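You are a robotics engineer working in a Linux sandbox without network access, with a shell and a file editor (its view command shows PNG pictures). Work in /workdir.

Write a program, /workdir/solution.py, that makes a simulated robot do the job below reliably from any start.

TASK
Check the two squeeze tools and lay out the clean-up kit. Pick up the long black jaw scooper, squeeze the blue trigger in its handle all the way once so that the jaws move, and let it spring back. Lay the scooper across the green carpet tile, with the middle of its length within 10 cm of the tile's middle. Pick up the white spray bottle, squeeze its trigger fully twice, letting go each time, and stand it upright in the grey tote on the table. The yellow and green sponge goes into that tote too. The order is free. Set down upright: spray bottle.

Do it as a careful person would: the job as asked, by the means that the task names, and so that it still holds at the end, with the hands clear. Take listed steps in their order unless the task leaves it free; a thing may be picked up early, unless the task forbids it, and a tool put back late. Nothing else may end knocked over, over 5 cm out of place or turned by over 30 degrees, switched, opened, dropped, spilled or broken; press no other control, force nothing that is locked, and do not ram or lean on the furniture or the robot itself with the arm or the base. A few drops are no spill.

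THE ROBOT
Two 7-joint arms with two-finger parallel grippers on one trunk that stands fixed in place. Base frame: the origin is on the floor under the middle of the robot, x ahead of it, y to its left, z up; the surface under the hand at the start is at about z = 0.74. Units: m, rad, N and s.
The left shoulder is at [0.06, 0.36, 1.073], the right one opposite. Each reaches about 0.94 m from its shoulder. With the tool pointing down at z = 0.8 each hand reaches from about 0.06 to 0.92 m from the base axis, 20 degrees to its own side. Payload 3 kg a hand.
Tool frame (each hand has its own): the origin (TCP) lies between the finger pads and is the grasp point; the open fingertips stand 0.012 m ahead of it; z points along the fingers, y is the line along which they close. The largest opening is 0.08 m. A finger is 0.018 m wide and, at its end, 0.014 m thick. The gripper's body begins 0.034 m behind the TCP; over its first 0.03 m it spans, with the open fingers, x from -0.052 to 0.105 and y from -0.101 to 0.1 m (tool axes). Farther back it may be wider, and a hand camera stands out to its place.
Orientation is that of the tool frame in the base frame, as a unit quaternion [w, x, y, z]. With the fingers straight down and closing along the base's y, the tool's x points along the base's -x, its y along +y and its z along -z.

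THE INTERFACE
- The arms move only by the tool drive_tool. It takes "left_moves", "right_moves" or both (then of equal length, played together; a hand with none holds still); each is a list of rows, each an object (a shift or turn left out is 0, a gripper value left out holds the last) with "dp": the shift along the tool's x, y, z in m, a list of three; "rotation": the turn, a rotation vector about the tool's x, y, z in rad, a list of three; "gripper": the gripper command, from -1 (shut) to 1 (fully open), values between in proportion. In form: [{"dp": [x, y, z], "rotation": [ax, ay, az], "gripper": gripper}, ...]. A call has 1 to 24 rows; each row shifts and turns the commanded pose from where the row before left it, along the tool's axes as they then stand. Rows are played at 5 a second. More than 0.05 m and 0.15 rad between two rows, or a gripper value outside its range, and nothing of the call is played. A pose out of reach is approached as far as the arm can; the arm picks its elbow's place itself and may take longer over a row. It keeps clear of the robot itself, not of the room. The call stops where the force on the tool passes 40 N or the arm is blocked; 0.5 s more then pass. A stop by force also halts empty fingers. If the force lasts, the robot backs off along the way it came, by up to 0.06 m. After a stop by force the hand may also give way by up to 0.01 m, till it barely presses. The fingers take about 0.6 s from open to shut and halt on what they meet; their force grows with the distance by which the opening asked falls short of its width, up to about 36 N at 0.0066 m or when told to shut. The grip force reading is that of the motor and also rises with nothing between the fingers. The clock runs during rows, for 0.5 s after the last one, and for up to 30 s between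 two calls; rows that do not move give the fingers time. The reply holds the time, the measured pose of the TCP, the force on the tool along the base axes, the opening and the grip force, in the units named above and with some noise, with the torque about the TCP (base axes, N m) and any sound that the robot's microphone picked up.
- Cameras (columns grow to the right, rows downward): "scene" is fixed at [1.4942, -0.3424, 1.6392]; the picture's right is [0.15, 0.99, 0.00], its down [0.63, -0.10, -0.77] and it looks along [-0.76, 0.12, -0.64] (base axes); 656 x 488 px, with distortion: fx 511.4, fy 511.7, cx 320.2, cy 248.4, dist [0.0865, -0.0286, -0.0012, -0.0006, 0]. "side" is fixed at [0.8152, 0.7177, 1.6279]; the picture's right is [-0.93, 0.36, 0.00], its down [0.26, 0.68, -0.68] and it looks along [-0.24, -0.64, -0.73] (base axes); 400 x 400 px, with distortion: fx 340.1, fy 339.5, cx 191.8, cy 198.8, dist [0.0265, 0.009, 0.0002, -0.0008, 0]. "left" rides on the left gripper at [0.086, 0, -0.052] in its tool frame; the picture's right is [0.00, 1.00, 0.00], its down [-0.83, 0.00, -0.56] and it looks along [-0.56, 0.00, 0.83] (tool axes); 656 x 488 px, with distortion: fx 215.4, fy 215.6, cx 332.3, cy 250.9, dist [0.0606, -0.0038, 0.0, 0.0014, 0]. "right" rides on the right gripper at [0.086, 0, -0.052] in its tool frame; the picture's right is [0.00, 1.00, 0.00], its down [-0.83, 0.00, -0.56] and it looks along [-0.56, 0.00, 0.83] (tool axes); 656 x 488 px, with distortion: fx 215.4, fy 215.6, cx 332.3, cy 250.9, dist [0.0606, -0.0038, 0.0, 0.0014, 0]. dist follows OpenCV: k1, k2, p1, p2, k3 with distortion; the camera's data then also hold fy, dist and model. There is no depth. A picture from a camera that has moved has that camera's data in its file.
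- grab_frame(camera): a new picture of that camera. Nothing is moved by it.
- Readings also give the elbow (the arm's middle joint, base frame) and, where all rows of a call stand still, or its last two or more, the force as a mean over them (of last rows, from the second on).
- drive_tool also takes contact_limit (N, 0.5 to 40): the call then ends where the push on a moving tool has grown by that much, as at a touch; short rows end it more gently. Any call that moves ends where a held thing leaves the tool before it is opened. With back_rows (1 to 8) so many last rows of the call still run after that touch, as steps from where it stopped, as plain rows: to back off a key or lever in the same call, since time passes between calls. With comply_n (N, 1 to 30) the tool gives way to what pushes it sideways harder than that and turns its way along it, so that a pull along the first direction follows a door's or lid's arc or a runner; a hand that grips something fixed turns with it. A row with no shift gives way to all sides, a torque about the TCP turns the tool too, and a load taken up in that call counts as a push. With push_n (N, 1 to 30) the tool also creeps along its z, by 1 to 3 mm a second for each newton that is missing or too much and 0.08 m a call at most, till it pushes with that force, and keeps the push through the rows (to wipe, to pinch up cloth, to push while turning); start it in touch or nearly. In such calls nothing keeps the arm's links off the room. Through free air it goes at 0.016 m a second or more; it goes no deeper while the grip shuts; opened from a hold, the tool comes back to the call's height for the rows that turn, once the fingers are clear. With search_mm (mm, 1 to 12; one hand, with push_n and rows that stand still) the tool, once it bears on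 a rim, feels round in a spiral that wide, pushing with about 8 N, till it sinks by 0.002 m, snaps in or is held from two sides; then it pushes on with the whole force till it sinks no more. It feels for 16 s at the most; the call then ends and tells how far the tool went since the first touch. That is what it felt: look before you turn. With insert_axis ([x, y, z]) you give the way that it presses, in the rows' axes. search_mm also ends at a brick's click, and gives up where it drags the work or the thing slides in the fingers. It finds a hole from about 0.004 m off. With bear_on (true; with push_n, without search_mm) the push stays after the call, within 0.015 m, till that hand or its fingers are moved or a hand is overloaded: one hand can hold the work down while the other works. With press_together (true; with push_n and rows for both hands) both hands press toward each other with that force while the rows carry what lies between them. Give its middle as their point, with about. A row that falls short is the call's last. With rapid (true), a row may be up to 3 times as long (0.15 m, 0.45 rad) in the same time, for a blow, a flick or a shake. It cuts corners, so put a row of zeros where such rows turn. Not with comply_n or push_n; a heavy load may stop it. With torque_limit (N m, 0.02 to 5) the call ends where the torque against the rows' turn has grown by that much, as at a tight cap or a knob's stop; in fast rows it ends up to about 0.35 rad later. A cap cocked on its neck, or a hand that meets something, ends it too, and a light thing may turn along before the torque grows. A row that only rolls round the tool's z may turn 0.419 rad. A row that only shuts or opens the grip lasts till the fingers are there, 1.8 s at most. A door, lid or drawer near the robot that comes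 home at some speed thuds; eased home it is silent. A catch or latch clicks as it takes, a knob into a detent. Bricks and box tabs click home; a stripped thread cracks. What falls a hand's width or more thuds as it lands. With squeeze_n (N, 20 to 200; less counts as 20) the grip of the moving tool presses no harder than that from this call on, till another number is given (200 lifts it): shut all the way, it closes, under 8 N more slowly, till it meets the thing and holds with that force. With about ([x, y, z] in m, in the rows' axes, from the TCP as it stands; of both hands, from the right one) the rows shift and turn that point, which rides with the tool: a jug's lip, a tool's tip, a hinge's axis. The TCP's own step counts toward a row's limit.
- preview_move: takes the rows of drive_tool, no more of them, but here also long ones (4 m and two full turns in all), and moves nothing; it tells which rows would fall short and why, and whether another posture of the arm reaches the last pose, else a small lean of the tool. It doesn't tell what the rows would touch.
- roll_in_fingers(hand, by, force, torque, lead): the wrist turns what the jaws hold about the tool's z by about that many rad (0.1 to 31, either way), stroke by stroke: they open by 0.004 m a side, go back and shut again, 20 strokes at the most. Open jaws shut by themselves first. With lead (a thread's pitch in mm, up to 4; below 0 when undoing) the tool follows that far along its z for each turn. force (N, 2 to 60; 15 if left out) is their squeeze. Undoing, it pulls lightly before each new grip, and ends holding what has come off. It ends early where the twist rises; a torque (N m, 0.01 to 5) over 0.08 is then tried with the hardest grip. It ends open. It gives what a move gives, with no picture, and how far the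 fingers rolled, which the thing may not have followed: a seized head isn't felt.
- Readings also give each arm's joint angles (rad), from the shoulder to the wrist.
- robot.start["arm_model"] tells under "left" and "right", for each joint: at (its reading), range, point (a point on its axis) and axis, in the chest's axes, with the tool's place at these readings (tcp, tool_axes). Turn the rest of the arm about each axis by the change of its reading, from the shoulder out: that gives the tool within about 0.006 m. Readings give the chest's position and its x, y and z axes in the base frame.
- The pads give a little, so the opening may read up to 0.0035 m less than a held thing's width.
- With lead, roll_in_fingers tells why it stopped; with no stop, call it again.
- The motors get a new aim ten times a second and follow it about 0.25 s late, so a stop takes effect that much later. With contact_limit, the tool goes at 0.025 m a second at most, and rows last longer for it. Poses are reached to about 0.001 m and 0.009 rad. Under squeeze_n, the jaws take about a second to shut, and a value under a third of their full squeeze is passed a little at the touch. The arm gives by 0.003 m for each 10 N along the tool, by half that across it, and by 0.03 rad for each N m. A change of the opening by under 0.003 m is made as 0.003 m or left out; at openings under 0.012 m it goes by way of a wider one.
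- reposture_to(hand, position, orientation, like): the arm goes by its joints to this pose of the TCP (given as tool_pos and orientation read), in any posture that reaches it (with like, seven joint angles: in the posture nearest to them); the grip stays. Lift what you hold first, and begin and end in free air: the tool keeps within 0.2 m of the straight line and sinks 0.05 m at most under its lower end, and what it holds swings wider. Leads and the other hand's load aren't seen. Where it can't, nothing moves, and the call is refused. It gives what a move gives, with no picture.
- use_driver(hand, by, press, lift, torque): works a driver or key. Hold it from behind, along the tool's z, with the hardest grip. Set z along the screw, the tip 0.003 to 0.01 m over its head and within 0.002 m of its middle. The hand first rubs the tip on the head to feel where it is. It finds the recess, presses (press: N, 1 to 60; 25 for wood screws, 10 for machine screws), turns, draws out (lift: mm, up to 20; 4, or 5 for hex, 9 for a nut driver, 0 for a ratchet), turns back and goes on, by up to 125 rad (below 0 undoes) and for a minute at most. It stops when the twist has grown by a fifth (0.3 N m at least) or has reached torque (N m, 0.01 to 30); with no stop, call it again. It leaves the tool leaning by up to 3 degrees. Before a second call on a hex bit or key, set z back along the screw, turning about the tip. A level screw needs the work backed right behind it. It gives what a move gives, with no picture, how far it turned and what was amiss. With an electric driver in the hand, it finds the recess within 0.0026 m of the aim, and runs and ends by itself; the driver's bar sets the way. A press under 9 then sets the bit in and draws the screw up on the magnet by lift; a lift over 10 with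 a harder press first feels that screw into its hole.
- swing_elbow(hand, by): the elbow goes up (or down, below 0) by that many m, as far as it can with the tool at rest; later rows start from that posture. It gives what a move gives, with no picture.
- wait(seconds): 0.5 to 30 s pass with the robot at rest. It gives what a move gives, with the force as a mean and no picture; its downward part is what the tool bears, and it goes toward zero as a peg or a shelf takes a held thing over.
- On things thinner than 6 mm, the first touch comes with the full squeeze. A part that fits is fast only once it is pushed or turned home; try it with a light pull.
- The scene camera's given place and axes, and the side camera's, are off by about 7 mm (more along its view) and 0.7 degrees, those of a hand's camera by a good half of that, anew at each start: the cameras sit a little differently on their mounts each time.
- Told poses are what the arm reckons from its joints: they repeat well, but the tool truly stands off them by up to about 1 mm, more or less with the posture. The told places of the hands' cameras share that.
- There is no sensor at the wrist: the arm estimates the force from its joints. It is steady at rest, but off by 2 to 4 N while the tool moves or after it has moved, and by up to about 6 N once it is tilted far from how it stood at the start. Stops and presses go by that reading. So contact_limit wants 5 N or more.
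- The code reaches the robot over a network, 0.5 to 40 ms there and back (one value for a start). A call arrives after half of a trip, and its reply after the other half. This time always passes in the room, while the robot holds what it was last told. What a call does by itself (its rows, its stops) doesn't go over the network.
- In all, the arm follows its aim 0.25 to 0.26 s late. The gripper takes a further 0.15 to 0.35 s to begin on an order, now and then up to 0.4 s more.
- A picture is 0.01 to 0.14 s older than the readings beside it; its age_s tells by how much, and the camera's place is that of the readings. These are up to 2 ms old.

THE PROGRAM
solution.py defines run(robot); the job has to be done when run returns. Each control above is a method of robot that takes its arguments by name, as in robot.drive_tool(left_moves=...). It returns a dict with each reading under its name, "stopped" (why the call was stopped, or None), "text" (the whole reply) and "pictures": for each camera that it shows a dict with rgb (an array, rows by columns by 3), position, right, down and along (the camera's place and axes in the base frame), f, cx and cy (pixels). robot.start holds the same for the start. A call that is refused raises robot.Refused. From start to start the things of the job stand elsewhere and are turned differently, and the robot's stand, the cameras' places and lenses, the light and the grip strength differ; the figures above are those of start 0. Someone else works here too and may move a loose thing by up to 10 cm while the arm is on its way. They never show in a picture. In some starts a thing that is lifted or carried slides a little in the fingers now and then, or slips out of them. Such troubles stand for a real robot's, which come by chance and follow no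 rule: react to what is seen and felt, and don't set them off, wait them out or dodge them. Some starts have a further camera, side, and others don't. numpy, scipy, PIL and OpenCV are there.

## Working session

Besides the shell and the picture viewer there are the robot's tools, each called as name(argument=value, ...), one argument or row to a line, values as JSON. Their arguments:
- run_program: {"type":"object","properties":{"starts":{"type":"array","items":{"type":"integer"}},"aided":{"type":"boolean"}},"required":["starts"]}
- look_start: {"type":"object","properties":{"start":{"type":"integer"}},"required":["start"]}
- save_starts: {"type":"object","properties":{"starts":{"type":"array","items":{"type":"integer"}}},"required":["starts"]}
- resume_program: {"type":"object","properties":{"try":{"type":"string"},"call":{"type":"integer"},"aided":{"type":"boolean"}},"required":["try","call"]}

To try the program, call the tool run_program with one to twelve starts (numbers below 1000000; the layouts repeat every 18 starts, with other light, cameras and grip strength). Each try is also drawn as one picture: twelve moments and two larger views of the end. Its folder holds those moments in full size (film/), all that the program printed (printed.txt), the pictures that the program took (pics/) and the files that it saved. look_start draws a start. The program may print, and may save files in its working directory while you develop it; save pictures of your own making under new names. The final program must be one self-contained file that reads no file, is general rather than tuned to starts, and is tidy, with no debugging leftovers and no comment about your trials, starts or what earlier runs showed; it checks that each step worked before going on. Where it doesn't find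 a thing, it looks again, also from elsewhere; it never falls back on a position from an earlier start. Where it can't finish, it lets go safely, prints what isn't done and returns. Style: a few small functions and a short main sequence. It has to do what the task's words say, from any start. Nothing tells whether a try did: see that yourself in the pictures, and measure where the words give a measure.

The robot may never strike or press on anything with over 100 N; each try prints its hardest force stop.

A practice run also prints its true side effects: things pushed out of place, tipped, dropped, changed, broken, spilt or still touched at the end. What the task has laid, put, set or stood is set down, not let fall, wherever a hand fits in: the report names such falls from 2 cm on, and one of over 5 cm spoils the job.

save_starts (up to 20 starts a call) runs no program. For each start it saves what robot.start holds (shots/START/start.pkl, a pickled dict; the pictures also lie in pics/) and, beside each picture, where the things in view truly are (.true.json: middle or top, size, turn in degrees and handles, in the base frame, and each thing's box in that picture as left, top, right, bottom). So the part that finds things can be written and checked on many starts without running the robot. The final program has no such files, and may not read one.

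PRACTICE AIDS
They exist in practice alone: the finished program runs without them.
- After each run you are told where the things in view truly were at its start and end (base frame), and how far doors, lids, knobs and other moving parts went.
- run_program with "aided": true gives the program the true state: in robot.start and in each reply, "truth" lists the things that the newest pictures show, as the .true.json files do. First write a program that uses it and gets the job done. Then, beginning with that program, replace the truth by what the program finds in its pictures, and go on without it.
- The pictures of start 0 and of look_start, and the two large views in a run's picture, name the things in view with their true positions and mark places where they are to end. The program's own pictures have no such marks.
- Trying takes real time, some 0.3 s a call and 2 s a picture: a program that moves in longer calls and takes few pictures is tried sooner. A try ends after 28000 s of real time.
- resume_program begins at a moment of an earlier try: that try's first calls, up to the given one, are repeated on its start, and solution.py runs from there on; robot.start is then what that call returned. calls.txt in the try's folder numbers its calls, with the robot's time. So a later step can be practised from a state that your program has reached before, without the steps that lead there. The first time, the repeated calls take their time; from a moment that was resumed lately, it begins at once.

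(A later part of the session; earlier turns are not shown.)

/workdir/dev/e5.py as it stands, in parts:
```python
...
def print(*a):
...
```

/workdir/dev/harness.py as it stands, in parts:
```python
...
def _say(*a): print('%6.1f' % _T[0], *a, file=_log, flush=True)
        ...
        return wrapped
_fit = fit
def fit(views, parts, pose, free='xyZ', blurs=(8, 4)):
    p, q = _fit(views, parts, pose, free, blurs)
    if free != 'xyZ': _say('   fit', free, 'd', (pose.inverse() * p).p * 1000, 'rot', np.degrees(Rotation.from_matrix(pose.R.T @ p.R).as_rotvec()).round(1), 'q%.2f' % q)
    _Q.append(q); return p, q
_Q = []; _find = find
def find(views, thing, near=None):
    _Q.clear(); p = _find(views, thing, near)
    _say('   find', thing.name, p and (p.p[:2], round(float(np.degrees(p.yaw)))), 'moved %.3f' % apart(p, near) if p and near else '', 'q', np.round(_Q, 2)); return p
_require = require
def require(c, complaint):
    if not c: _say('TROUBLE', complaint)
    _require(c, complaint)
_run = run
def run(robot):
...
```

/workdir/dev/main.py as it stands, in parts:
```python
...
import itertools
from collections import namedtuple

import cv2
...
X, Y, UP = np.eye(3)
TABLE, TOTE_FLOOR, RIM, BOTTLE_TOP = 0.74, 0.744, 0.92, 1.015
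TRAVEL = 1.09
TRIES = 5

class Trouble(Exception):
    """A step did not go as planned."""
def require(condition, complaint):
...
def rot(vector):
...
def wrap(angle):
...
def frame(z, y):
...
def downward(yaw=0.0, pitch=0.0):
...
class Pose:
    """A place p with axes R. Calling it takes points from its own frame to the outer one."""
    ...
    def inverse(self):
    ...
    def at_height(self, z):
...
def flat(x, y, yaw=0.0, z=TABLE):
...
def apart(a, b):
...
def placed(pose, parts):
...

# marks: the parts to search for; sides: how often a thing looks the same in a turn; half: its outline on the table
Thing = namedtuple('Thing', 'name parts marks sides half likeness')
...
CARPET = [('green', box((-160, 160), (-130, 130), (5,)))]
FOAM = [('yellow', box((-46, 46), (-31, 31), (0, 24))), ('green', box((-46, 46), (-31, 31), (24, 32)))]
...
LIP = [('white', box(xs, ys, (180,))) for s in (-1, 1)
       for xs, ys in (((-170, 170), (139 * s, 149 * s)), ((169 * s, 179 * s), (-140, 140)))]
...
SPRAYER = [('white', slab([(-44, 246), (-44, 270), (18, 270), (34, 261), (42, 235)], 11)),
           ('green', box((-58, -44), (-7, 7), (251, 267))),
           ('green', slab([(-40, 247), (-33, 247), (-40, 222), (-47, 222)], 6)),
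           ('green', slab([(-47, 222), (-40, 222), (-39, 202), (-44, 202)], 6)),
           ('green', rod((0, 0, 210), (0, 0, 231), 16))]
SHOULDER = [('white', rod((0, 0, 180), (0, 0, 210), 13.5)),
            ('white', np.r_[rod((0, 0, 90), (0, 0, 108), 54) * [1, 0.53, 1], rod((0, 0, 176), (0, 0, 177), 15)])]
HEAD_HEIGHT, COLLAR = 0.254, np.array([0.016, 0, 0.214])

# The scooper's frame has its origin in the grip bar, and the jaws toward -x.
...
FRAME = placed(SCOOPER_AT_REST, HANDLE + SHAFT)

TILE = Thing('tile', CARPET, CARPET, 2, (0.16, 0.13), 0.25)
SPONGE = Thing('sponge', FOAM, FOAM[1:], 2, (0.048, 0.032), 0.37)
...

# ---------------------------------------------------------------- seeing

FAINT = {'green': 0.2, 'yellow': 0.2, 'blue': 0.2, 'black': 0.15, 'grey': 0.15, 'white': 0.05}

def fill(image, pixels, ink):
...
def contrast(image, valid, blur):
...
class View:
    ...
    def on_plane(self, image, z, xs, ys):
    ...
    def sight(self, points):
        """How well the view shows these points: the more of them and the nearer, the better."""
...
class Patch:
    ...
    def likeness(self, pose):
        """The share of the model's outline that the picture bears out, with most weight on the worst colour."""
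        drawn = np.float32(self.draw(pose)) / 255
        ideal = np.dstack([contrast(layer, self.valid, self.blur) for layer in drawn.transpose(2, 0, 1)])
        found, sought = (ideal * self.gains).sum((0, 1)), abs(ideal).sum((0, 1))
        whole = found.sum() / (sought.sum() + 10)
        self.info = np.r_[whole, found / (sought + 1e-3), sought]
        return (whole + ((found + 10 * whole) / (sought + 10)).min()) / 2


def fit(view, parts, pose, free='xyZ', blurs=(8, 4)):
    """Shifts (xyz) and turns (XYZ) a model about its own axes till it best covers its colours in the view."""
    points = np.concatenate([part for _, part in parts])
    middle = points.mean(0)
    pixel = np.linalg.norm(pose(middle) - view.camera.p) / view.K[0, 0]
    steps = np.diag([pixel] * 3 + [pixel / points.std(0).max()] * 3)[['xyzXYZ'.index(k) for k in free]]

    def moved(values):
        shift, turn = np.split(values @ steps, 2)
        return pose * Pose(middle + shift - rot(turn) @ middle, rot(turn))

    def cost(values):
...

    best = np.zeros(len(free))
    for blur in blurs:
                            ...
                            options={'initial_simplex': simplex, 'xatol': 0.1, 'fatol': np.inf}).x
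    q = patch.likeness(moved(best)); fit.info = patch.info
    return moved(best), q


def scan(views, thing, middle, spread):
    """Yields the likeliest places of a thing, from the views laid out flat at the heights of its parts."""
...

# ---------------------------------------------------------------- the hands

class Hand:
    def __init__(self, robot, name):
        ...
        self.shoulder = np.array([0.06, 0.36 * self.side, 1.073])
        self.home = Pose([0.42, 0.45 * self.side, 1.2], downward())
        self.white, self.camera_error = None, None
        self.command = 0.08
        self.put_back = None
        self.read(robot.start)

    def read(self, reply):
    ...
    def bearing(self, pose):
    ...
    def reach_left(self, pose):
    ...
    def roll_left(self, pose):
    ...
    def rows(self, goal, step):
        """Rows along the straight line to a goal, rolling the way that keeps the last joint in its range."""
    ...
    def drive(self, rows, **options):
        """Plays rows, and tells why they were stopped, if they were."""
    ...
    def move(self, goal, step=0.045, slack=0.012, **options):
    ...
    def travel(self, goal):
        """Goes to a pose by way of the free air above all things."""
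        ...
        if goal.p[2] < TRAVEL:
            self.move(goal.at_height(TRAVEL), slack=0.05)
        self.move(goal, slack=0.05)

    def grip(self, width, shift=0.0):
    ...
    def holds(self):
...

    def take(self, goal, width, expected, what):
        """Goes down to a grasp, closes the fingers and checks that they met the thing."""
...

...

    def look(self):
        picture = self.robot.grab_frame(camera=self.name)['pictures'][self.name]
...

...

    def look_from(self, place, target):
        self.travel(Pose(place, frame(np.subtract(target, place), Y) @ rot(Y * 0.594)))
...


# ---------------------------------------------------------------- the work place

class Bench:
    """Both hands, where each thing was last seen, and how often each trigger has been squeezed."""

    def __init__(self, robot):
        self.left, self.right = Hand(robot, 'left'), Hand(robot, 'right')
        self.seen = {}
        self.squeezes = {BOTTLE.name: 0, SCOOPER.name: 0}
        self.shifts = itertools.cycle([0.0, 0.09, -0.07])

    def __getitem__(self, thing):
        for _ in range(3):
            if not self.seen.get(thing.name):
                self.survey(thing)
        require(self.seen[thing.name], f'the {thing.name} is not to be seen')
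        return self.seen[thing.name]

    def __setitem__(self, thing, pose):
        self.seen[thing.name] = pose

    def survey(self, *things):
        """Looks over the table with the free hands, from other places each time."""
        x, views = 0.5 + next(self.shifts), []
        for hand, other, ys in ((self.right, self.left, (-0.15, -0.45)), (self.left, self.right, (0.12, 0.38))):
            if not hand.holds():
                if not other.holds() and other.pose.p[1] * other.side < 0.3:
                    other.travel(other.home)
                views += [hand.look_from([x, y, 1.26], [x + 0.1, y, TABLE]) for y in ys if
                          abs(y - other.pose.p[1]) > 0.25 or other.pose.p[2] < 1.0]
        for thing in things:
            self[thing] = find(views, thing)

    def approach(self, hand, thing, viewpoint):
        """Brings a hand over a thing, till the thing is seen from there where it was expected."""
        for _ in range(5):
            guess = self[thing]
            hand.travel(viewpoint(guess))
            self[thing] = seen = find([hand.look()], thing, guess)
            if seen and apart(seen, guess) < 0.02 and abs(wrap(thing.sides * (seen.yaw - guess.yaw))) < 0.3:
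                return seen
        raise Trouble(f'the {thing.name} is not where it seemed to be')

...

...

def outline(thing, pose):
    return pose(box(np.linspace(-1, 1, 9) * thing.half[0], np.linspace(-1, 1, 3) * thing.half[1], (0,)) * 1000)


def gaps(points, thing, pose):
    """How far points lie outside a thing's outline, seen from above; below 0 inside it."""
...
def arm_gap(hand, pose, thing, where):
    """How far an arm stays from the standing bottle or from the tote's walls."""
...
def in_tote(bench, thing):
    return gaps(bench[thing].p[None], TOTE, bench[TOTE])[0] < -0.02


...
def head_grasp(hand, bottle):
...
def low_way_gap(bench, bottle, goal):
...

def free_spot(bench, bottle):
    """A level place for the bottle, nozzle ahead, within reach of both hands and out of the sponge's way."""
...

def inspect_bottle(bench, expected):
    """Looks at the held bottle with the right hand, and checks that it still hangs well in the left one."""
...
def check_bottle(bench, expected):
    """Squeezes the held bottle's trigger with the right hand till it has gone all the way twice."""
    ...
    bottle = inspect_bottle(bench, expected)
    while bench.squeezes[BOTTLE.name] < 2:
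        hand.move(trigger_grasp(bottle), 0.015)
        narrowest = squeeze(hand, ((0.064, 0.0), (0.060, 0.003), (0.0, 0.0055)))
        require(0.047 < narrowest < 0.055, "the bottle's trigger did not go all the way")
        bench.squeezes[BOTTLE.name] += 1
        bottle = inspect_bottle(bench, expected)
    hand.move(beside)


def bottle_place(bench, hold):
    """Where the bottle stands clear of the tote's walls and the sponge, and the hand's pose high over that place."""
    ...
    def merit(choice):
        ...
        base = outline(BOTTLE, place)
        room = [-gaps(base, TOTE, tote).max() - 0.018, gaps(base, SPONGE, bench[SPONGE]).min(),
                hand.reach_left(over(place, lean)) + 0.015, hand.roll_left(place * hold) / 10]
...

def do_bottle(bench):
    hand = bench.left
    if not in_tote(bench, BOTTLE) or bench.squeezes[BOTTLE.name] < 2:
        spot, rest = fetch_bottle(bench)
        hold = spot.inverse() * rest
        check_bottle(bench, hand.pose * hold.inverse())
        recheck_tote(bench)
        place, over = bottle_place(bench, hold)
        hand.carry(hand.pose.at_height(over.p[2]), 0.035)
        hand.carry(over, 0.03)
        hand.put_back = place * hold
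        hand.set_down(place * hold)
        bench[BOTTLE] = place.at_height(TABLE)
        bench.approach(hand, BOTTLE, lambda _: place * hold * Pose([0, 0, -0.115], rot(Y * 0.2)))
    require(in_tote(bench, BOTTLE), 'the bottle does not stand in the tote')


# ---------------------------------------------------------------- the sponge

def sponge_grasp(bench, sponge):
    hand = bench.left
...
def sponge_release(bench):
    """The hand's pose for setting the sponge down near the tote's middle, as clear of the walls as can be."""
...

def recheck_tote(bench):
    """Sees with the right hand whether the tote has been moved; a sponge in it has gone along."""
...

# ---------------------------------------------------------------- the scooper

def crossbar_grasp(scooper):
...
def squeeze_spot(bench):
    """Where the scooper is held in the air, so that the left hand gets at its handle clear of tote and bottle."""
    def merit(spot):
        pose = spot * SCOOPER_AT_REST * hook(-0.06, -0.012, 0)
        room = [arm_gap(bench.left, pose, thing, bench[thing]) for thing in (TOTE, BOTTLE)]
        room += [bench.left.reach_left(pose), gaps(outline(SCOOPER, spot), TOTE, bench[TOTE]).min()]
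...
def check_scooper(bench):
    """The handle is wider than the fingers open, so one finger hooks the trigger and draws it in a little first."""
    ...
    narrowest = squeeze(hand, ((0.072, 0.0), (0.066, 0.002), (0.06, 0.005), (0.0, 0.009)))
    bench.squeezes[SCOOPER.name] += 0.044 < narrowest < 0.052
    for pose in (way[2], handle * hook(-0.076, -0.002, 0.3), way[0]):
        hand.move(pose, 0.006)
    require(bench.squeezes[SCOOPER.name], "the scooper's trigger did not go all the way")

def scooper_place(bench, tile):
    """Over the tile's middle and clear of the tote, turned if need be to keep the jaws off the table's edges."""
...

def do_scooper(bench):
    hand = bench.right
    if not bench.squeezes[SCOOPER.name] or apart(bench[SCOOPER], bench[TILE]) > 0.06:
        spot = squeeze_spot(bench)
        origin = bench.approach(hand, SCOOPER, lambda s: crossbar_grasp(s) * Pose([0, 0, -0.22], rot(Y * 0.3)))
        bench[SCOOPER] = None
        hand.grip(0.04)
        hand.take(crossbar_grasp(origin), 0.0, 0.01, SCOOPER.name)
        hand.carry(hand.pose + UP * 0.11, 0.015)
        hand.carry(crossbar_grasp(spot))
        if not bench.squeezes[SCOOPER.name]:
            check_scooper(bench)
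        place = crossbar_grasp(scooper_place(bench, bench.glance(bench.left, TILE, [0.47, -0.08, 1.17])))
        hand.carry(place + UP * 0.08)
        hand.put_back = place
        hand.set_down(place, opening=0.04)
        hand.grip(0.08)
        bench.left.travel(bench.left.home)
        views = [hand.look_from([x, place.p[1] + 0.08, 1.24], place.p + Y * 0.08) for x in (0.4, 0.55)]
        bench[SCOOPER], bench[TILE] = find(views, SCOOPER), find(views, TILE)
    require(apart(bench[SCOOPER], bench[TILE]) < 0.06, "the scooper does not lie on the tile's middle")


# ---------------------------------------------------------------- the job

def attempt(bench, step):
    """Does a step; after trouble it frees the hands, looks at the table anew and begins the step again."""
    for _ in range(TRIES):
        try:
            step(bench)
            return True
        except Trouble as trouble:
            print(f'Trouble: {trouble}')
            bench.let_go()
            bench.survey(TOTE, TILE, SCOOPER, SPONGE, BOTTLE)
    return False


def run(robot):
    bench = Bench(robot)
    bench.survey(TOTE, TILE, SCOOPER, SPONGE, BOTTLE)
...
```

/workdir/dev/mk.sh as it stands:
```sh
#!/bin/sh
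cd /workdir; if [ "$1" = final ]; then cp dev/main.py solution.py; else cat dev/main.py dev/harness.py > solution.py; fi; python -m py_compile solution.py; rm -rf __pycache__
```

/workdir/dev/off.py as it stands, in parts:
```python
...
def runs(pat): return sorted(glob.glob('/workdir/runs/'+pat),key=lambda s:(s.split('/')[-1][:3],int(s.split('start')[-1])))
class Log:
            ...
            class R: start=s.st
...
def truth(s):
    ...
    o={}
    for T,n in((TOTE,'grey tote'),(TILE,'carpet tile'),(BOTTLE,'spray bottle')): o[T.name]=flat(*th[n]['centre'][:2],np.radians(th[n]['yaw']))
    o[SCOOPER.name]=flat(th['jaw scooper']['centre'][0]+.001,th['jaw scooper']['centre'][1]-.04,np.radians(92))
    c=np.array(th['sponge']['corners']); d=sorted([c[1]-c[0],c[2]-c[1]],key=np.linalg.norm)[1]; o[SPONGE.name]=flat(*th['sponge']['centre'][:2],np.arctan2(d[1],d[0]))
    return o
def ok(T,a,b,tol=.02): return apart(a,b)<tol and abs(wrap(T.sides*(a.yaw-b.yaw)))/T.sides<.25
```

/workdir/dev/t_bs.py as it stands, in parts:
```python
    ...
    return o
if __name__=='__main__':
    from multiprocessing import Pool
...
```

View /workdir/out/a.png

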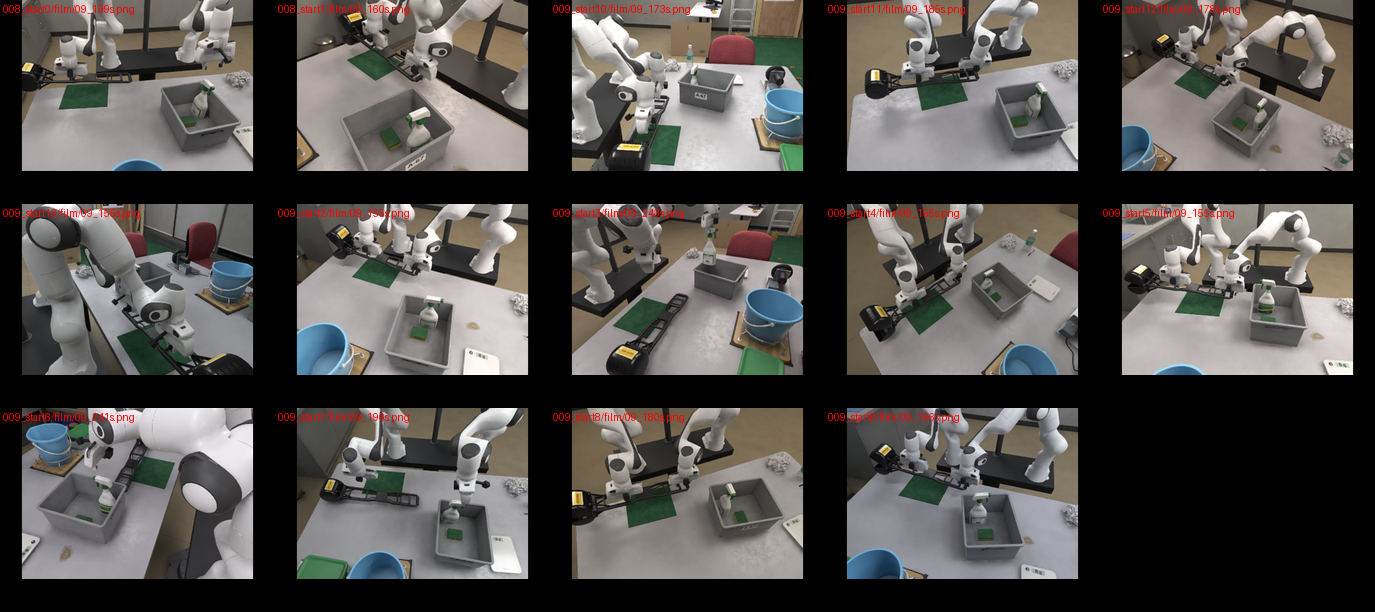

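```bash
cd /workdir/dev && python - <<'E'
p='main.py'; s=open(p).read()
def rep(a,b):
    global s
    assert s.count(a)==1,(a,s.count(a)); s=s.replace(a,b)
def between(a,b,new):
    global s
    i=s.index(a); j=s.index(b,i) if b else len(s); s=s[:i]+new+s[j:]
rep('from collections import namedtuple\n','from collections import Counter\n')
rep('TRIES = 5','TRIES = 6')
between('# marks: the parts','PADS =','''class Thing:
    """half: its outline on the table; sides: how often it looks the same in a turn; looks: the ways it may lie.

    A look is a model, the parts of it to search for, and the likeness that it takes to believe in it.
    """

    def __init__(self, name, half, sides, *looks):
        self.name, self.half, self.sides, self.looks = name, half, sides, looks


''')
rep('''TUB = [''','''FOAM_UPSIDE_DOWN = placed(Pose(UP * 0.032, rot(X * np.pi)), FOAM)
TUB = [''')
rep('''HEAD_HEIGHT, COLLAR = 0.254, np.array([0.016, 0, 0.214])
''','''HEAD_HEIGHT, NECK_HEIGHT, COLLAR = 0.254, 0.192, np.array([0.016, 0, 0.214])
ON_ITS_SIDE = [placed(Pose([-NECK_HEIGHT, 0, 0.029], frame(X, UP * side)), SPRAYER + SHOULDER) for side in (-1, 1)]
''')
between("TILE = Thing(","\n\n# ---------------------------------------------------------------- seeing",'''TILE = Thing('tile', (0.16, 0.13), 2, (CARPET, CARPET, 0.25))
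SPONGE = Thing('sponge', (0.048, 0.032), 2, (FOAM, FOAM[1:], 0.34), (FOAM_UPSIDE_DOWN, FOAM_UPSIDE_DOWN[:1], 0.45))
TOTE = Thing('tote', (0.18, 0.15), 2, (TUB + LIP, TUB, 0.36))
BOTTLE = Thing('spray bottle', (0.056, 0.03), 1, (SPRAYER, SPRAYER[:2], 0.3))
FALLEN = Thing('fallen bottle', (0.135, 0.03), 1, *((model, model[:-1], 0.3) for model in ON_ITS_SIDE))
SCOOPER = Thing('scooper', (0.345, 0.06), 1, (FRAME, [part for part in FRAME if part[0] == 'black'], 0.24))
''')
rep("        self.info = np.r_[whole, found / (sought + 1e-3), sought]\n","")
rep("    q = patch.likeness(moved(best)); fit.info = patch.info\n    return moved(best), q\n","    return moved(best), patch.likeness(moved(best))\n")
between('def scan(','# ---------------------------------------------------------------- the hands','''def layer(views, colour, z, xs, ys, blur):
    """The contrast in one colour on a level plane, from all views together; the nearer ones count more."""
    total, weight = 0, 0.2
    for view in views:
        x, y, height = view.camera.p
        nearness = 0.16 / ((xs[:, None] - x) ** 2 + (ys - y) ** 2 + (height - z) ** 2)
        valid, shown = (view.on_plane(image, z, xs, ys) for image in (view.valid, view.maps[colour]))
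        total += nearness * np.tanh(contrast(shown, valid, blur) / FAINT[colour])
        weight += nearness * valid
    return np.float32(total / weight)


def scan(views, thing, marks, middle, spread):
    """Yields the likeliest places of a thing, matching each of its marks on the plane at the mark's height."""
    radius = max(np.hypot(*part.T[:2]).max() for _, part in marks)
    cell = np.clip(radius / 40, 0.004, 0.007)
    blur = max(2.0, thing.half[1] / cell / 6)
    half = int(radius / cell + 3 * blur)
    xs, ys = (np.arange(m - s - radius, m + s + radius, cell) for m, s in zip(middle, spread))
    yaws = np.arange(0, 2 * np.pi / thing.sides, min(0.17, 3 * cell / radius))
    keys = [(colour, TABLE + round(part[:, 2].max(), 2)) for colour, part in marks]
    layers = {key: layer(views, *key, xs, ys, blur) for key in set(keys)}

    def match(yaw):
        stencils = {key: np.zeros((2 * half + 1,) * 2, np.uint8) for key in layers}
        for key, (_, part) in zip(keys, marks):
            fill(stencils[key], flat(0, 0, yaw)(part)[:, 1::-1] / cell + half, 255)
        found, sought = Counter(), Counter()
        for (colour, z), stencil in stencils.items():
            ideal = np.float32(stencil) - cv2.GaussianBlur(np.float32(stencil), (0, 0), blur)
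            found[colour] += cv2.filter2D(layers[colour, z], -1, ideal, borderType=cv2.BORDER_CONSTANT)
            sought[colour] += abs(ideal).sum()
        return np.min([found[colour] / sought[colour] for colour in found], axis=0)

    scores = np.array([match(yaw) for yaw in yaws])
    for _ in range(4):
        k, i, j = np.unravel_index(scores.argmax(), scores.shape)
        yield flat(xs[i], ys[j], yaws[k])
        scores[np.ix_(np.cos(yaws - yaws[k]) > 0.8, abs(xs - xs[i]) < 0.025, abs(ys - ys[j]) < 0.025)] = -np.inf


def confirm(views, thing, model, guess):
    """Fits a guess in each of the three views that show it best. Returns its likeness and its pose."""
    points = guess(np.concatenate([part for _, part in model]))
    views = sorted(views, key=lambda view: -view.sight(points))[:3]
    fits = [fit(view, model, guess, blurs=(7,) if thing.half[1] > 0.1 else (4,)) for view in views]
    grades = sorted(likeness for _, likeness in fits)
    pose = next(pose for pose, likeness in fits if likeness >= grades[-1] - 0.1)
    return max(np.mean(grades[-2:]), grades[-1] - 0.1), pose


def find(views, thing, before=None, close=False):
    """The likeliest pose of a thing on the table, or close to where it was, and its likeness beyond the needed."""
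    area = (before.p, (0.12, 0.12)) if close else ((0.6, -0.1), (0.42, 0.68))
    results = []
    for model, marks, needed in thing.looks:
        for guess in filter(None, [before, *scan(views, thing, marks, *area)]):
            likeness, pose = confirm(views, thing, model, guess)
            results.append((likeness - needed + 0.04 * (guess is before), pose))
    return max(results, key=lambda result: result[0])


''')
rep("Pose([0.42, 0.45 * self.side, 1.2], downward())","Pose([0.42, 0.55 * self.side, 1.2], downward())")
rep("        self.put_back = None\n        self.read(robot.start)","        self.way_back = []\n        self.read(robot.start)")
rep('''            self.move(goal.at_height(TRAVEL), slack=0.05)
        self.move(goal, slack=0.05)
''','''            self.move(goal.at_height(TRAVEL), slack=0.1)
        self.move(goal, slack=0.1)
''')
between('    def take(self','    def look(self)','''    def take(self, goal, width, expected, thing):
        """Feels its way down to a grasp, closes the fingers and checks that they met the thing."""
        self.move(goal + UP * 0.035, 0.03, contact_limit=14)
        self.move(goal, 0.01, contact_limit=10)
        self.grip(width)
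        self.way_back = [goal]
        require(self.holds() and abs(self.width - expected) < 0.004, f'the fingers missed the {thing.name}')

    def carry(self, goal, step=0.025, **options):
        self.move(goal, step, **options)
        require(self.holds(), 'the load slipped out of the fingers')
        self.way_back.append(goal)

    def set_down(self, goal, opening=0.08, press=0.012):
        """Lowers the load till something bears it, and lets go."""
        self.carry(goal + UP * 0.03, contact_limit=14)
        for _ in range(3):
            height = self.pose.p[2]
            stop = self.drive(self.rows(goal + UP * -press, 0.005), contact_limit=6)
            if not stop or height - self.pose.p[2] < 0.003:
                break
        require(self.holds(), 'the load slipped out of the fingers')
        self.grip(opening)
        self.way_back = []

    def withdraw(self):
        """Takes a load back the way it came and sets it down there, opens the fingers and goes home."""
        if self.way_back and self.holds():
            for pose in self.way_back[:0:-1]:
                self.drive(self.rows(pose, 0.025))
            for _ in range(2):
                self.drive(self.rows(self.way_back[0], 0.01), contact_limit=10)
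        self.way_back = []
        if self.pose.p[2] < TRAVEL - 0.01:
            self.grip(min(self.width + 0.03, 0.08))
            self.drive(self.rows(self.pose * Pose([0, 0, -0.07]), 0.02))
            self.drive(self.rows(self.pose.at_height(max(TRAVEL, self.pose.p[2])), 0.04))
        if apart(self.pose, self.home) > 0.01 or self.command < 0.08:
            self.grip(0.08)
            self.drive(self.rows(self.home, 0.045))

''')
between('    def look_from(self','# ---------------------------------------------------------------- the work place','''    def look_from(self, eye, target):
        """Takes a picture with the camera at eye, aimed at a point (x, y) of the table."""
        dx, dy = np.subtract(target, eye[:2])
        attitude = downward(np.arctan2(dy, dx), 0.594 - np.arctan2(np.hypot(dx, dy), eye[2] - TABLE))
        self.travel(Pose(eye, attitude) * Pose([-0.086, 0, 0.052]))
        return self.look()


''')
between('class Bench:','def outline(','''class Bench:
    """Both hands, where each thing was last seen, how often it has been squeezed, and whether it was set down."""

    def __init__(self, robot):
        self.left, self.right = Hand(robot, 'left'), Hand(robot, 'right')
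        self.seen, self.squeezes, self.laid = {}, Counter(), set()
        self.shifts = itertools.cycle([0.0, 0.05, -0.05])
        self.surveyed = False

    def __getitem__(self, thing):
        require(thing in self.seen, f'the {thing.name} is not to be seen')
        return self.seen[thing]

    def obstacle(self, thing):
        """Where a thing is to be kept clear of; far off, if it is not on the table."""
        return self.seen.get(thing, flat(9, 9))

    def survey(self):
        """Looks over the table with both hands, from other places each time, and notes what it finds."""
        shift, views = next(self.shifts), []
        self.withdraw()
        for hand, sights in ((self.right, ((0.48, -0.3, 0.5, -0.3), (0.58, -0.1, 0.78, 0.04), (0.42, -0.55, 0.6, -0.55))),
                             (self.left, ((0.6, 0.13, 0.98, 0.13), (0.42, 0.0, 0.53, 0.0), (0.42, 0.42, 0.53, 0.42)))):
            views += [hand.look_from([x + shift / 2, y + shift, 1.3], [u + shift / 2, v + shift]) for x, y, u, v in sights]
            hand.withdraw()
        found = {thing: find(views, thing, self.seen.get(thing)) for thing in (TOTE, TILE, SCOOPER, SPONGE, BOTTLE, FALLEN)}
        self.seen.update({thing: pose for thing, (margin, pose) in found.items() if margin > 0})
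        self.seen.pop(BOTTLE if found[FALLEN][0] > max(found[BOTTLE][0], 0) else FALLEN, None)
        self.surveyed = True

    def relocate(self, view, thing):
        """Finds a thing again close to where it was, and tells whether it has stayed there."""
        before = self[thing]
        margin, now = find([view], thing, self.seen.pop(thing), close=True)
        require(margin > 0, f'the {thing.name} is not where it seemed to be')
        self.seen[thing] = now
        return apart(now, before) < 0.02 and abs(wrap(thing.sides * (now.yaw - before.yaw))) < 0.3

    def approach(self, hand, thing, viewpoint):
        """Brings a hand over a thing, till the thing is seen from there where it was expected."""
        for _ in range(3):
            hand.travel(viewpoint(self[thing]))
            if self.relocate(hand.look(), thing):
                return self[thing]
        raise Trouble(f'the {thing.name} does not stay in place')

    def take(self, hand, thing, grasp, width, expected):
        self.seen.pop(thing)
        self.laid.discard(thing)
        hand.take(grasp, width, expected, thing)

    def withdraw(self):
        for hand in sorted((self.left, self.right), key=lambda h: bool(h.way_back)):
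            hand.withdraw()


''')
rep('''    return gaps(bench[thing].p[None], TOTE, bench[TOTE])[0] < -0.02
''','''    return gaps(bench.obstacle(thing).p[None], TOTE, bench[TOTE])[0] < -0.02


def put_in_tote(bench, goal, press):
    """Sets the left hand's load down in the tote, unless the tote is seen to have been moved."""
    margin, tote = find([bench.left.look()], TOTE, bench[TOTE], close=True)
    require(margin < 0 or apart(tote, bench[TOTE]) < 0.015, 'the tote has been moved')
    bench.left.set_down(goal, press=press)
''')
between('def free_spot(','def inspect_bottle','''def free_spot(bench, room_for):
    """A level place for the bottle, nozzle ahead, within reach of both hands and out of the sponge's way."""
    def merit(spot):
        base = outline(BOTTLE, spot)
        tile, scooper, tote = (gaps(base, thing, bench.obstacle(thing)) for thing in (TILE, SCOOPER, TOTE))
        room = [max(tile.min(), -tile.max() - 0.005) + 0.015, scooper.min(), tote.min() - 0.03, room_for(spot),
                bench.left.reach_left(spot * Pose(UP * 0.46, downward())), apart(spot, bench.obstacle(SPONGE)) - 0.22]
        return np.minimum(np.subtract(room, 0.03), 0).sum() - 0.03 * apart(spot, flat(0.42, -0.15))
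    return max((flat(x, y, np.pi) for x in (0.39, 0.42, 0.45) for y in np.arange(-0.34, -0.09, 0.02)), key=merit)


def neck_grasp(bench, fallen):
    """From above, with the head toward the camera or away from it, and leaning clear of the tote's walls."""
    def pose(yaw, pitch, lean):
        return fallen * Pose(UP * 0.029, rot(X * lean) @ downward(yaw, pitch))

    def merit(choice):
        hand, grasp = bench.left, pose(*choice)
        room = [arm_gap(hand, grasp, TOTE, bench[TOTE]), hand.reach_left(grasp), hand.roll_left(grasp) / 10]
        return min(*room, 0.02) + 0.001 * choice[0] - 0.01 * abs(choice[1]) - 0.02 * abs(choice[2])
    return pose(*max(itertools.product((np.pi, 0), (0,), (0, -0.2, 0.2)), key=merit))


def raise_bottle(bench):
    """Stands a fallen bottle up again. Held by the neck, it tips till its head bears on the gripper."""
    hand = bench.left
    for height in (0.33, 0.16):
        fallen = bench.approach(hand, FALLEN, lambda f: (neck_grasp(bench, f) + UP * height) * Pose(R=rot(Y * 0.3)))
    grasp = neck_grasp(bench, fallen)
    require(arm_gap(hand, grasp, TOTE, bench[TOTE]) > 0, 'the hand cannot get at the fallen bottle')
    toward = np.sign(grasp.R[:, 0] @ fallen.R[:, 0])

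    def over(spot, height, turn):
        heading = hand.bearing(spot) + 0.3 + np.pi * (toward > 0)
        return Pose([*spot.p[:2], height], downward(heading, toward * turn))
    turn = 1.35 if toward > 0 else 1.15
    spot = free_spot(bench, lambda s: arm_gap(hand, over(s, TABLE + NECK_HEIGHT, turn), TOTE, bench[TOTE]))
    hand.grip(0.048)
    bench.take(hand, FALLEN, grasp, 0.0, 0.027)
    hand.carry(grasp.at_height(1.06), 0.02)
    hand.carry(over(spot, 1.06, 0))
    hand.carry(over(spot, 1.06, turn))
    hand.set_down(over(spot, TABLE + NECK_HEIGHT, turn), opening=0.048)
    hand.move(hand.pose * Pose([0, 0, -0.09]), 0.02)
    bench.survey()


def fetch_bottle(bench):
    """Takes the bottle by its head and brings it over a free spot. Returns that, and the hand's pose on the bottle."""
    hand = bench.left
    bottle = bench.approach(hand, BOTTLE, lambda b: head_grasp(hand, b) * Pose([0, 0, -0.115], rot(Y * 0.35)))
    spot = free_spot(bench, lambda s: low_way_gap(bench, bottle, s) + 0.015)
    grasp = head_grasp(hand, bottle)
    lift = UP * (0.045 if low_way_gap(bench, bottle, spot) > 0.005 else RIM - TABLE + 0.035)
    hold = bottle.inverse() * grasp
    bench.take(hand, BOTTLE, grasp, 0.0, 0.024)
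    hand.carry(grasp + lift, 0.015)
    hand.carry(Pose((spot * hold).p, grasp.R) + lift)
    hand.carry(spot * hold + UP * 0.045)
    hand.way_back = [spot * hold, hand.pose]
    return spot, hold


''')
rep("bench.squeezes[BOTTLE.name] < 2:\n        hand.move","bench.squeezes[BOTTLE] < 2:\n        hand.move")
rep("bench.squeezes[BOTTLE.name] += 1","bench.squeezes[BOTTLE] += 1")
rep("    hand.move(beside)\n","    hand.move(beside)\n    hand.travel(hand.home)\n")
rep("gaps(base, SPONGE, bench[SPONGE]).min(),","gaps(base, SPONGE, bench.obstacle(SPONGE)).min(),")
between('def do_bottle(','# ---------------------------------------------------------------- the sponge','''def do_bottle(bench):
    hand = bench.left
    if FALLEN in bench.seen:
        raise_bottle(bench)
    _, hold = fetch_bottle(bench)
    check_bottle(bench, hand.pose * hold.inverse())
    place, over = bottle_place(bench, hold)
    hand.carry(hand.pose.at_height(over.p[2]), 0.035)
    hand.carry(over, 0.03)
    put_in_tote(bench, place * hold, press=0.012)
    bench.seen[BOTTLE] = place.at_height(TABLE)
    bench.laid.add(BOTTLE)
    bench.approach(hand, BOTTLE, lambda _: place * hold * Pose([0, 0, -0.115], rot(Y * 0.2)))


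def bottle_done(bench):
    return bench.squeezes[BOTTLE] == 2 and BOTTLE in bench.laid and in_tote(bench, BOTTLE)


''')
between('def recheck_tote(','# ---------------------------------------------------------------- the scooper','''def bottle_gap(bench, *poses):
    return min(arm_gap(bench.left, pose, BOTTLE, bench.obstacle(BOTTLE)) for pose in poses)


def do_sponge(bench):
    hand, release = bench.left, sponge_release(bench)
    if bottle_gap(bench, sponge_grasp(bench, bench[SPONGE]), release) < 0.05:
        spot, hold = fetch_bottle(bench)
        hand.set_down(spot * hold)
        bench.seen[BOTTLE] = spot
    sponge = bench.approach(hand, SPONGE, lambda s: sponge_grasp(bench, s).at_height(1.06) * Pose(R=rot(Y * 0.25)))
    grasp = sponge_grasp(bench, sponge)
    require(bottle_gap(bench, grasp) > 0.02, "the bottle is in the sponge's way")
    bench.take(hand, SPONGE, grasp, 0.048, 0.048)
    hand.carry(grasp.at_height(1.07), 0.035)
    hand.carry(release.at_height(1.07), 0.035)
    put_in_tote(bench, release, press=0.0)
    bench.seen[SPONGE] = flat(*release.p[:2], release.yaw)
    bench.approach(hand, SPONGE, lambda _: release.at_height(1.06) * Pose(R=rot(Y * 0.25)))


def sponge_done(bench):
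    return in_tote(bench, SPONGE)


''')
rep("thing, bench[thing]) for thing in (TOTE, BOTTLE)]","thing, bench.obstacle(thing)) for thing in (TOTE, BOTTLE)]")
rep("bench.squeezes[SCOOPER.name] += 0.044","bench.squeezes[SCOOPER] += 0.044")
rep("require(bench.squeezes[SCOOPER.name], ","require(bench.squeezes[SCOOPER], ")
between('def do_scooper(',None,'''def do_scooper(bench):
    hand, spot = bench.right, squeeze_spot(bench)
    origin = bench.approach(hand, SCOOPER, lambda s: crossbar_grasp(s) * Pose([0, 0, -0.22], rot(Y * 0.3)))
    hand.grip(0.04)
    bench.take(hand, SCOOPER, crossbar_grasp(origin), 0.0, 0.01)
    hand.carry(hand.pose + UP * 0.11, 0.015)
    if not bench.squeezes[SCOOPER]:
        hand.carry(crossbar_grasp(spot))
        check_scooper(bench)
    bench.relocate(bench.left.look_from([0.47, -0.03, 1.25], bench[TILE].p[:2]), TILE)
    place = scooper_place(bench, bench[TILE])
    hand.carry(crossbar_grasp(place) + UP * 0.08)
    hand.set_down(crossbar_grasp(place), opening=0.04)
    bench.seen[SCOOPER] = place
    bench.laid.add(SCOOPER)
    bench.survey()


def scooper_done(bench):
    return bench.squeezes[SCOOPER] and SCOOPER in bench.laid and apart(bench[SCOOPER], bench[TILE]) < 0.05


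# ---------------------------------------------------------------- the job

STEPS = (('the sponge lies in the tote', do_sponge, sponge_done),
         ('the spray bottle has been squeezed twice and stands in the tote', do_bottle, bottle_done),
         ('the scooper has been squeezed once and lies across the tile', do_scooper, scooper_done))


def attempt(bench, step, done):
    """Does a step till its result is seen; after trouble it frees the hands, looks anew and begins the step again."""
    for tries_left in range(TRIES, -1, -1):
        try:
            if not bench.surveyed:
                bench.survey()
            if done(bench):
                return True
            if tries_left:
                step(bench)
        except Trouble as trouble:
            print(f'Trouble: {trouble}')
            bench.surveyed = False
    return False


def run(robot):
    bench = Bench(robot)
    for _, step, done in STEPS:
        attempt(bench, step, done)
    results = [(aim, attempt(bench, step, done)) for aim, step, done in STEPS]
    bench.withdraw()
    for aim, reached in results:
        print('Done:' if reached else 'NOT DONE:', aim)
''')
open(p,'w').write(s)
h=open('harness.py').read()
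a=h.index('_fit = fit'); b=h.index('_require = require')
h=h[:a]+'''_fit = fit
def fit(view, parts, pose, free='xyZ', blurs=(8, 4)):
    p, q = _fit(view, parts, pose, free, blurs)
    if free != 'xyZ': _say('   fit', free, 'd', (pose.inverse() * p).p * 1000, 'rot', np.degrees(Rotation.from_matrix(pose.R.T @ p.R).as_rotvec()).round(1), 'q%.2f' % q)
    return p, q
_Q = []; _find = find; _confirm = confirm
def confirm(*a):
    r = _confirm(*a); _Q.append(r); return r
def find(views, thing, before=None, close=False):
    _Q.clear(); g, p = _find(views, thing, before, close)
    same = lambda o: apart(o, p) < .02 and abs(wrap(thing.sides * (o.yaw - p.yaw))) < .4
    _say('   find', thing.name, p.p[:2], round(float(np.degrees(p.yaw))), 'moved %.3f' % apart(p, before) if before else '', 'margin %.2f' % g, 'q %.2f other %.2f' % (max(q for q, o in _Q if same(o)), max([q for q, o in _Q if not same(o)], default=0)))
    return g, p
'''+h[b:]
open('harness.py','w').write(h)
o=open('off.py').read().replace("o[T.name]=","o[T]=").replace("o[SCOOPER.name]","o[SCOOPER]").replace("o[SPONGE.name]","o[SPONGE]"); open('off.py','w').write(o)
E
./mk.sh; cat > t_find.py <<'E'
from off import *
import time
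ALL=(TOTE,TILE,SCOOPER,SPONGE,BOTTLE,FALLEN)
Q=[]; _c=m.confirm
def conf(views,thing,model,guess):
    r=_c(views,thing,model,guess); Q.append((*r,[l[0] is model for l in thing.looks].index(True))); return r
m.confirm=conf
def grade(V,T,t,before=None,close=False):
    Q.clear(); g,p=find(V,T,before,close); good=lambda o,k: t is not None and ok(T,o,t) and (k==0 or T is FALLEN)
    return (round(100*max([q for q,o,k in Q if good(o,k)],default=0)),round(100*max([q for q,o,k in Q if not good(o,k)],default=0)),round(1000*apart(p,t)) if t else 0)
def job(x):
    r,ids=x; a=Log(r); t=truth(a.start); V=[a.view(i) for i in ids]; t0=time.process_time()
    return [grade(V,T,t.get(T)) for T in ALL],time.process_time()-t0
if __name__=='__main__':
    from multiprocessing import Pool
    J=[(r,(0,4,3,9,10,11)) for r in runs('010*')]+[(r,(0,1,2,3)) for r in runs('00[89]*')]
    cv2.setNumThreads(1); R=Pool(2).map(job,J); print(R[0][1])
    for k,T in enumerate(ALL):
        print(T.name)
        for j,n in enumerate(('true ','false','err  ')): print('  ',n,*['%2d'%r[0][k][j] for r in R])
E
python t_find.py
```

```text
6.403241403
tote
   true  50 51 49 46 49 48 51 51 51 47 52 46  0  0 52 47 49  0 48 46 53 50 48 50
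   false 33 29 29 20 28 23 18 62 31 14 20  9 19 11 19 26 15 19 20 23 31 17 17 18
   err    2  1  1  4  2  3  5 840  4  1  2  6 90 122  2  1  1 87  3  3  1  4  1  2
tile
   true  61 55 55 59 62 56 64 51 64 61 64 53 48 58 52 55 55 49 60 54 57 61 60 48
   false 35 36 35 35 34 36 36 34 34 34 34 33 33 33 33 34 33 34 33 33 34 32 34 33
   err    7  4  1  2  3  4  4  4  3  1  4  8  2  6  0  6  3  4  4  4  3  6  3  7
scooper
   true  46 50 46 48 47 47 50 41 52 47 51 45 43 45 46 50 49 49 48 50 52 50 50 46
   false 14 22 15 14 17 15 16 13 17 16 18 15 13 15 14 14 15 13 18 14 15 17 15 14
   err    2  5  5  1  3  2  7  4  3  1  2  1  5  5  1  6  5  3  4  6  5  7  4  7
sponge
   true  53 54 42 47 55 54 55 50 43 52 45 56 49 51 53 50 49 50 56 45 43 50 53 36
   false 25 23 25 23 26 28 14 30 20 27 15 21 28 22 21 31 32 26 21 21 25 20 27 19
   err    2  2  2  4  4  8  5  2  2  2  3  6  3 13  1  3  1  6  1  3  3  3  2  4
spray bottle
   true  51 46 36 47 48 53 35 65 45 55 41 46 61 57 37 56 40 58 46 52 43 56 42 60
   false 28 20 28 30 18 26 20 27 19 20 34 19 17 22 32 18 19 23 17 28 21 22 28 21
   err    3  1  4  4  4  5  6  1  4  3  2  7  3  4  5  1  1  5  3  2  5  5  1  5
fallen bottle
   true   0  0  0  0  0  0  0  0  0  0  0  0  0  0  0  0  0  0  0  0  0  0  0  0
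   false 17 18 16 14 17 18 20 16 17 14 22 15 13 15 14 16 19 16 18 16 16 14 16 15
   err    0  0  0  0  0  0  0  0  0  0  0  0  0  0  0  0  0  0  0  0  0  0  0  0
```

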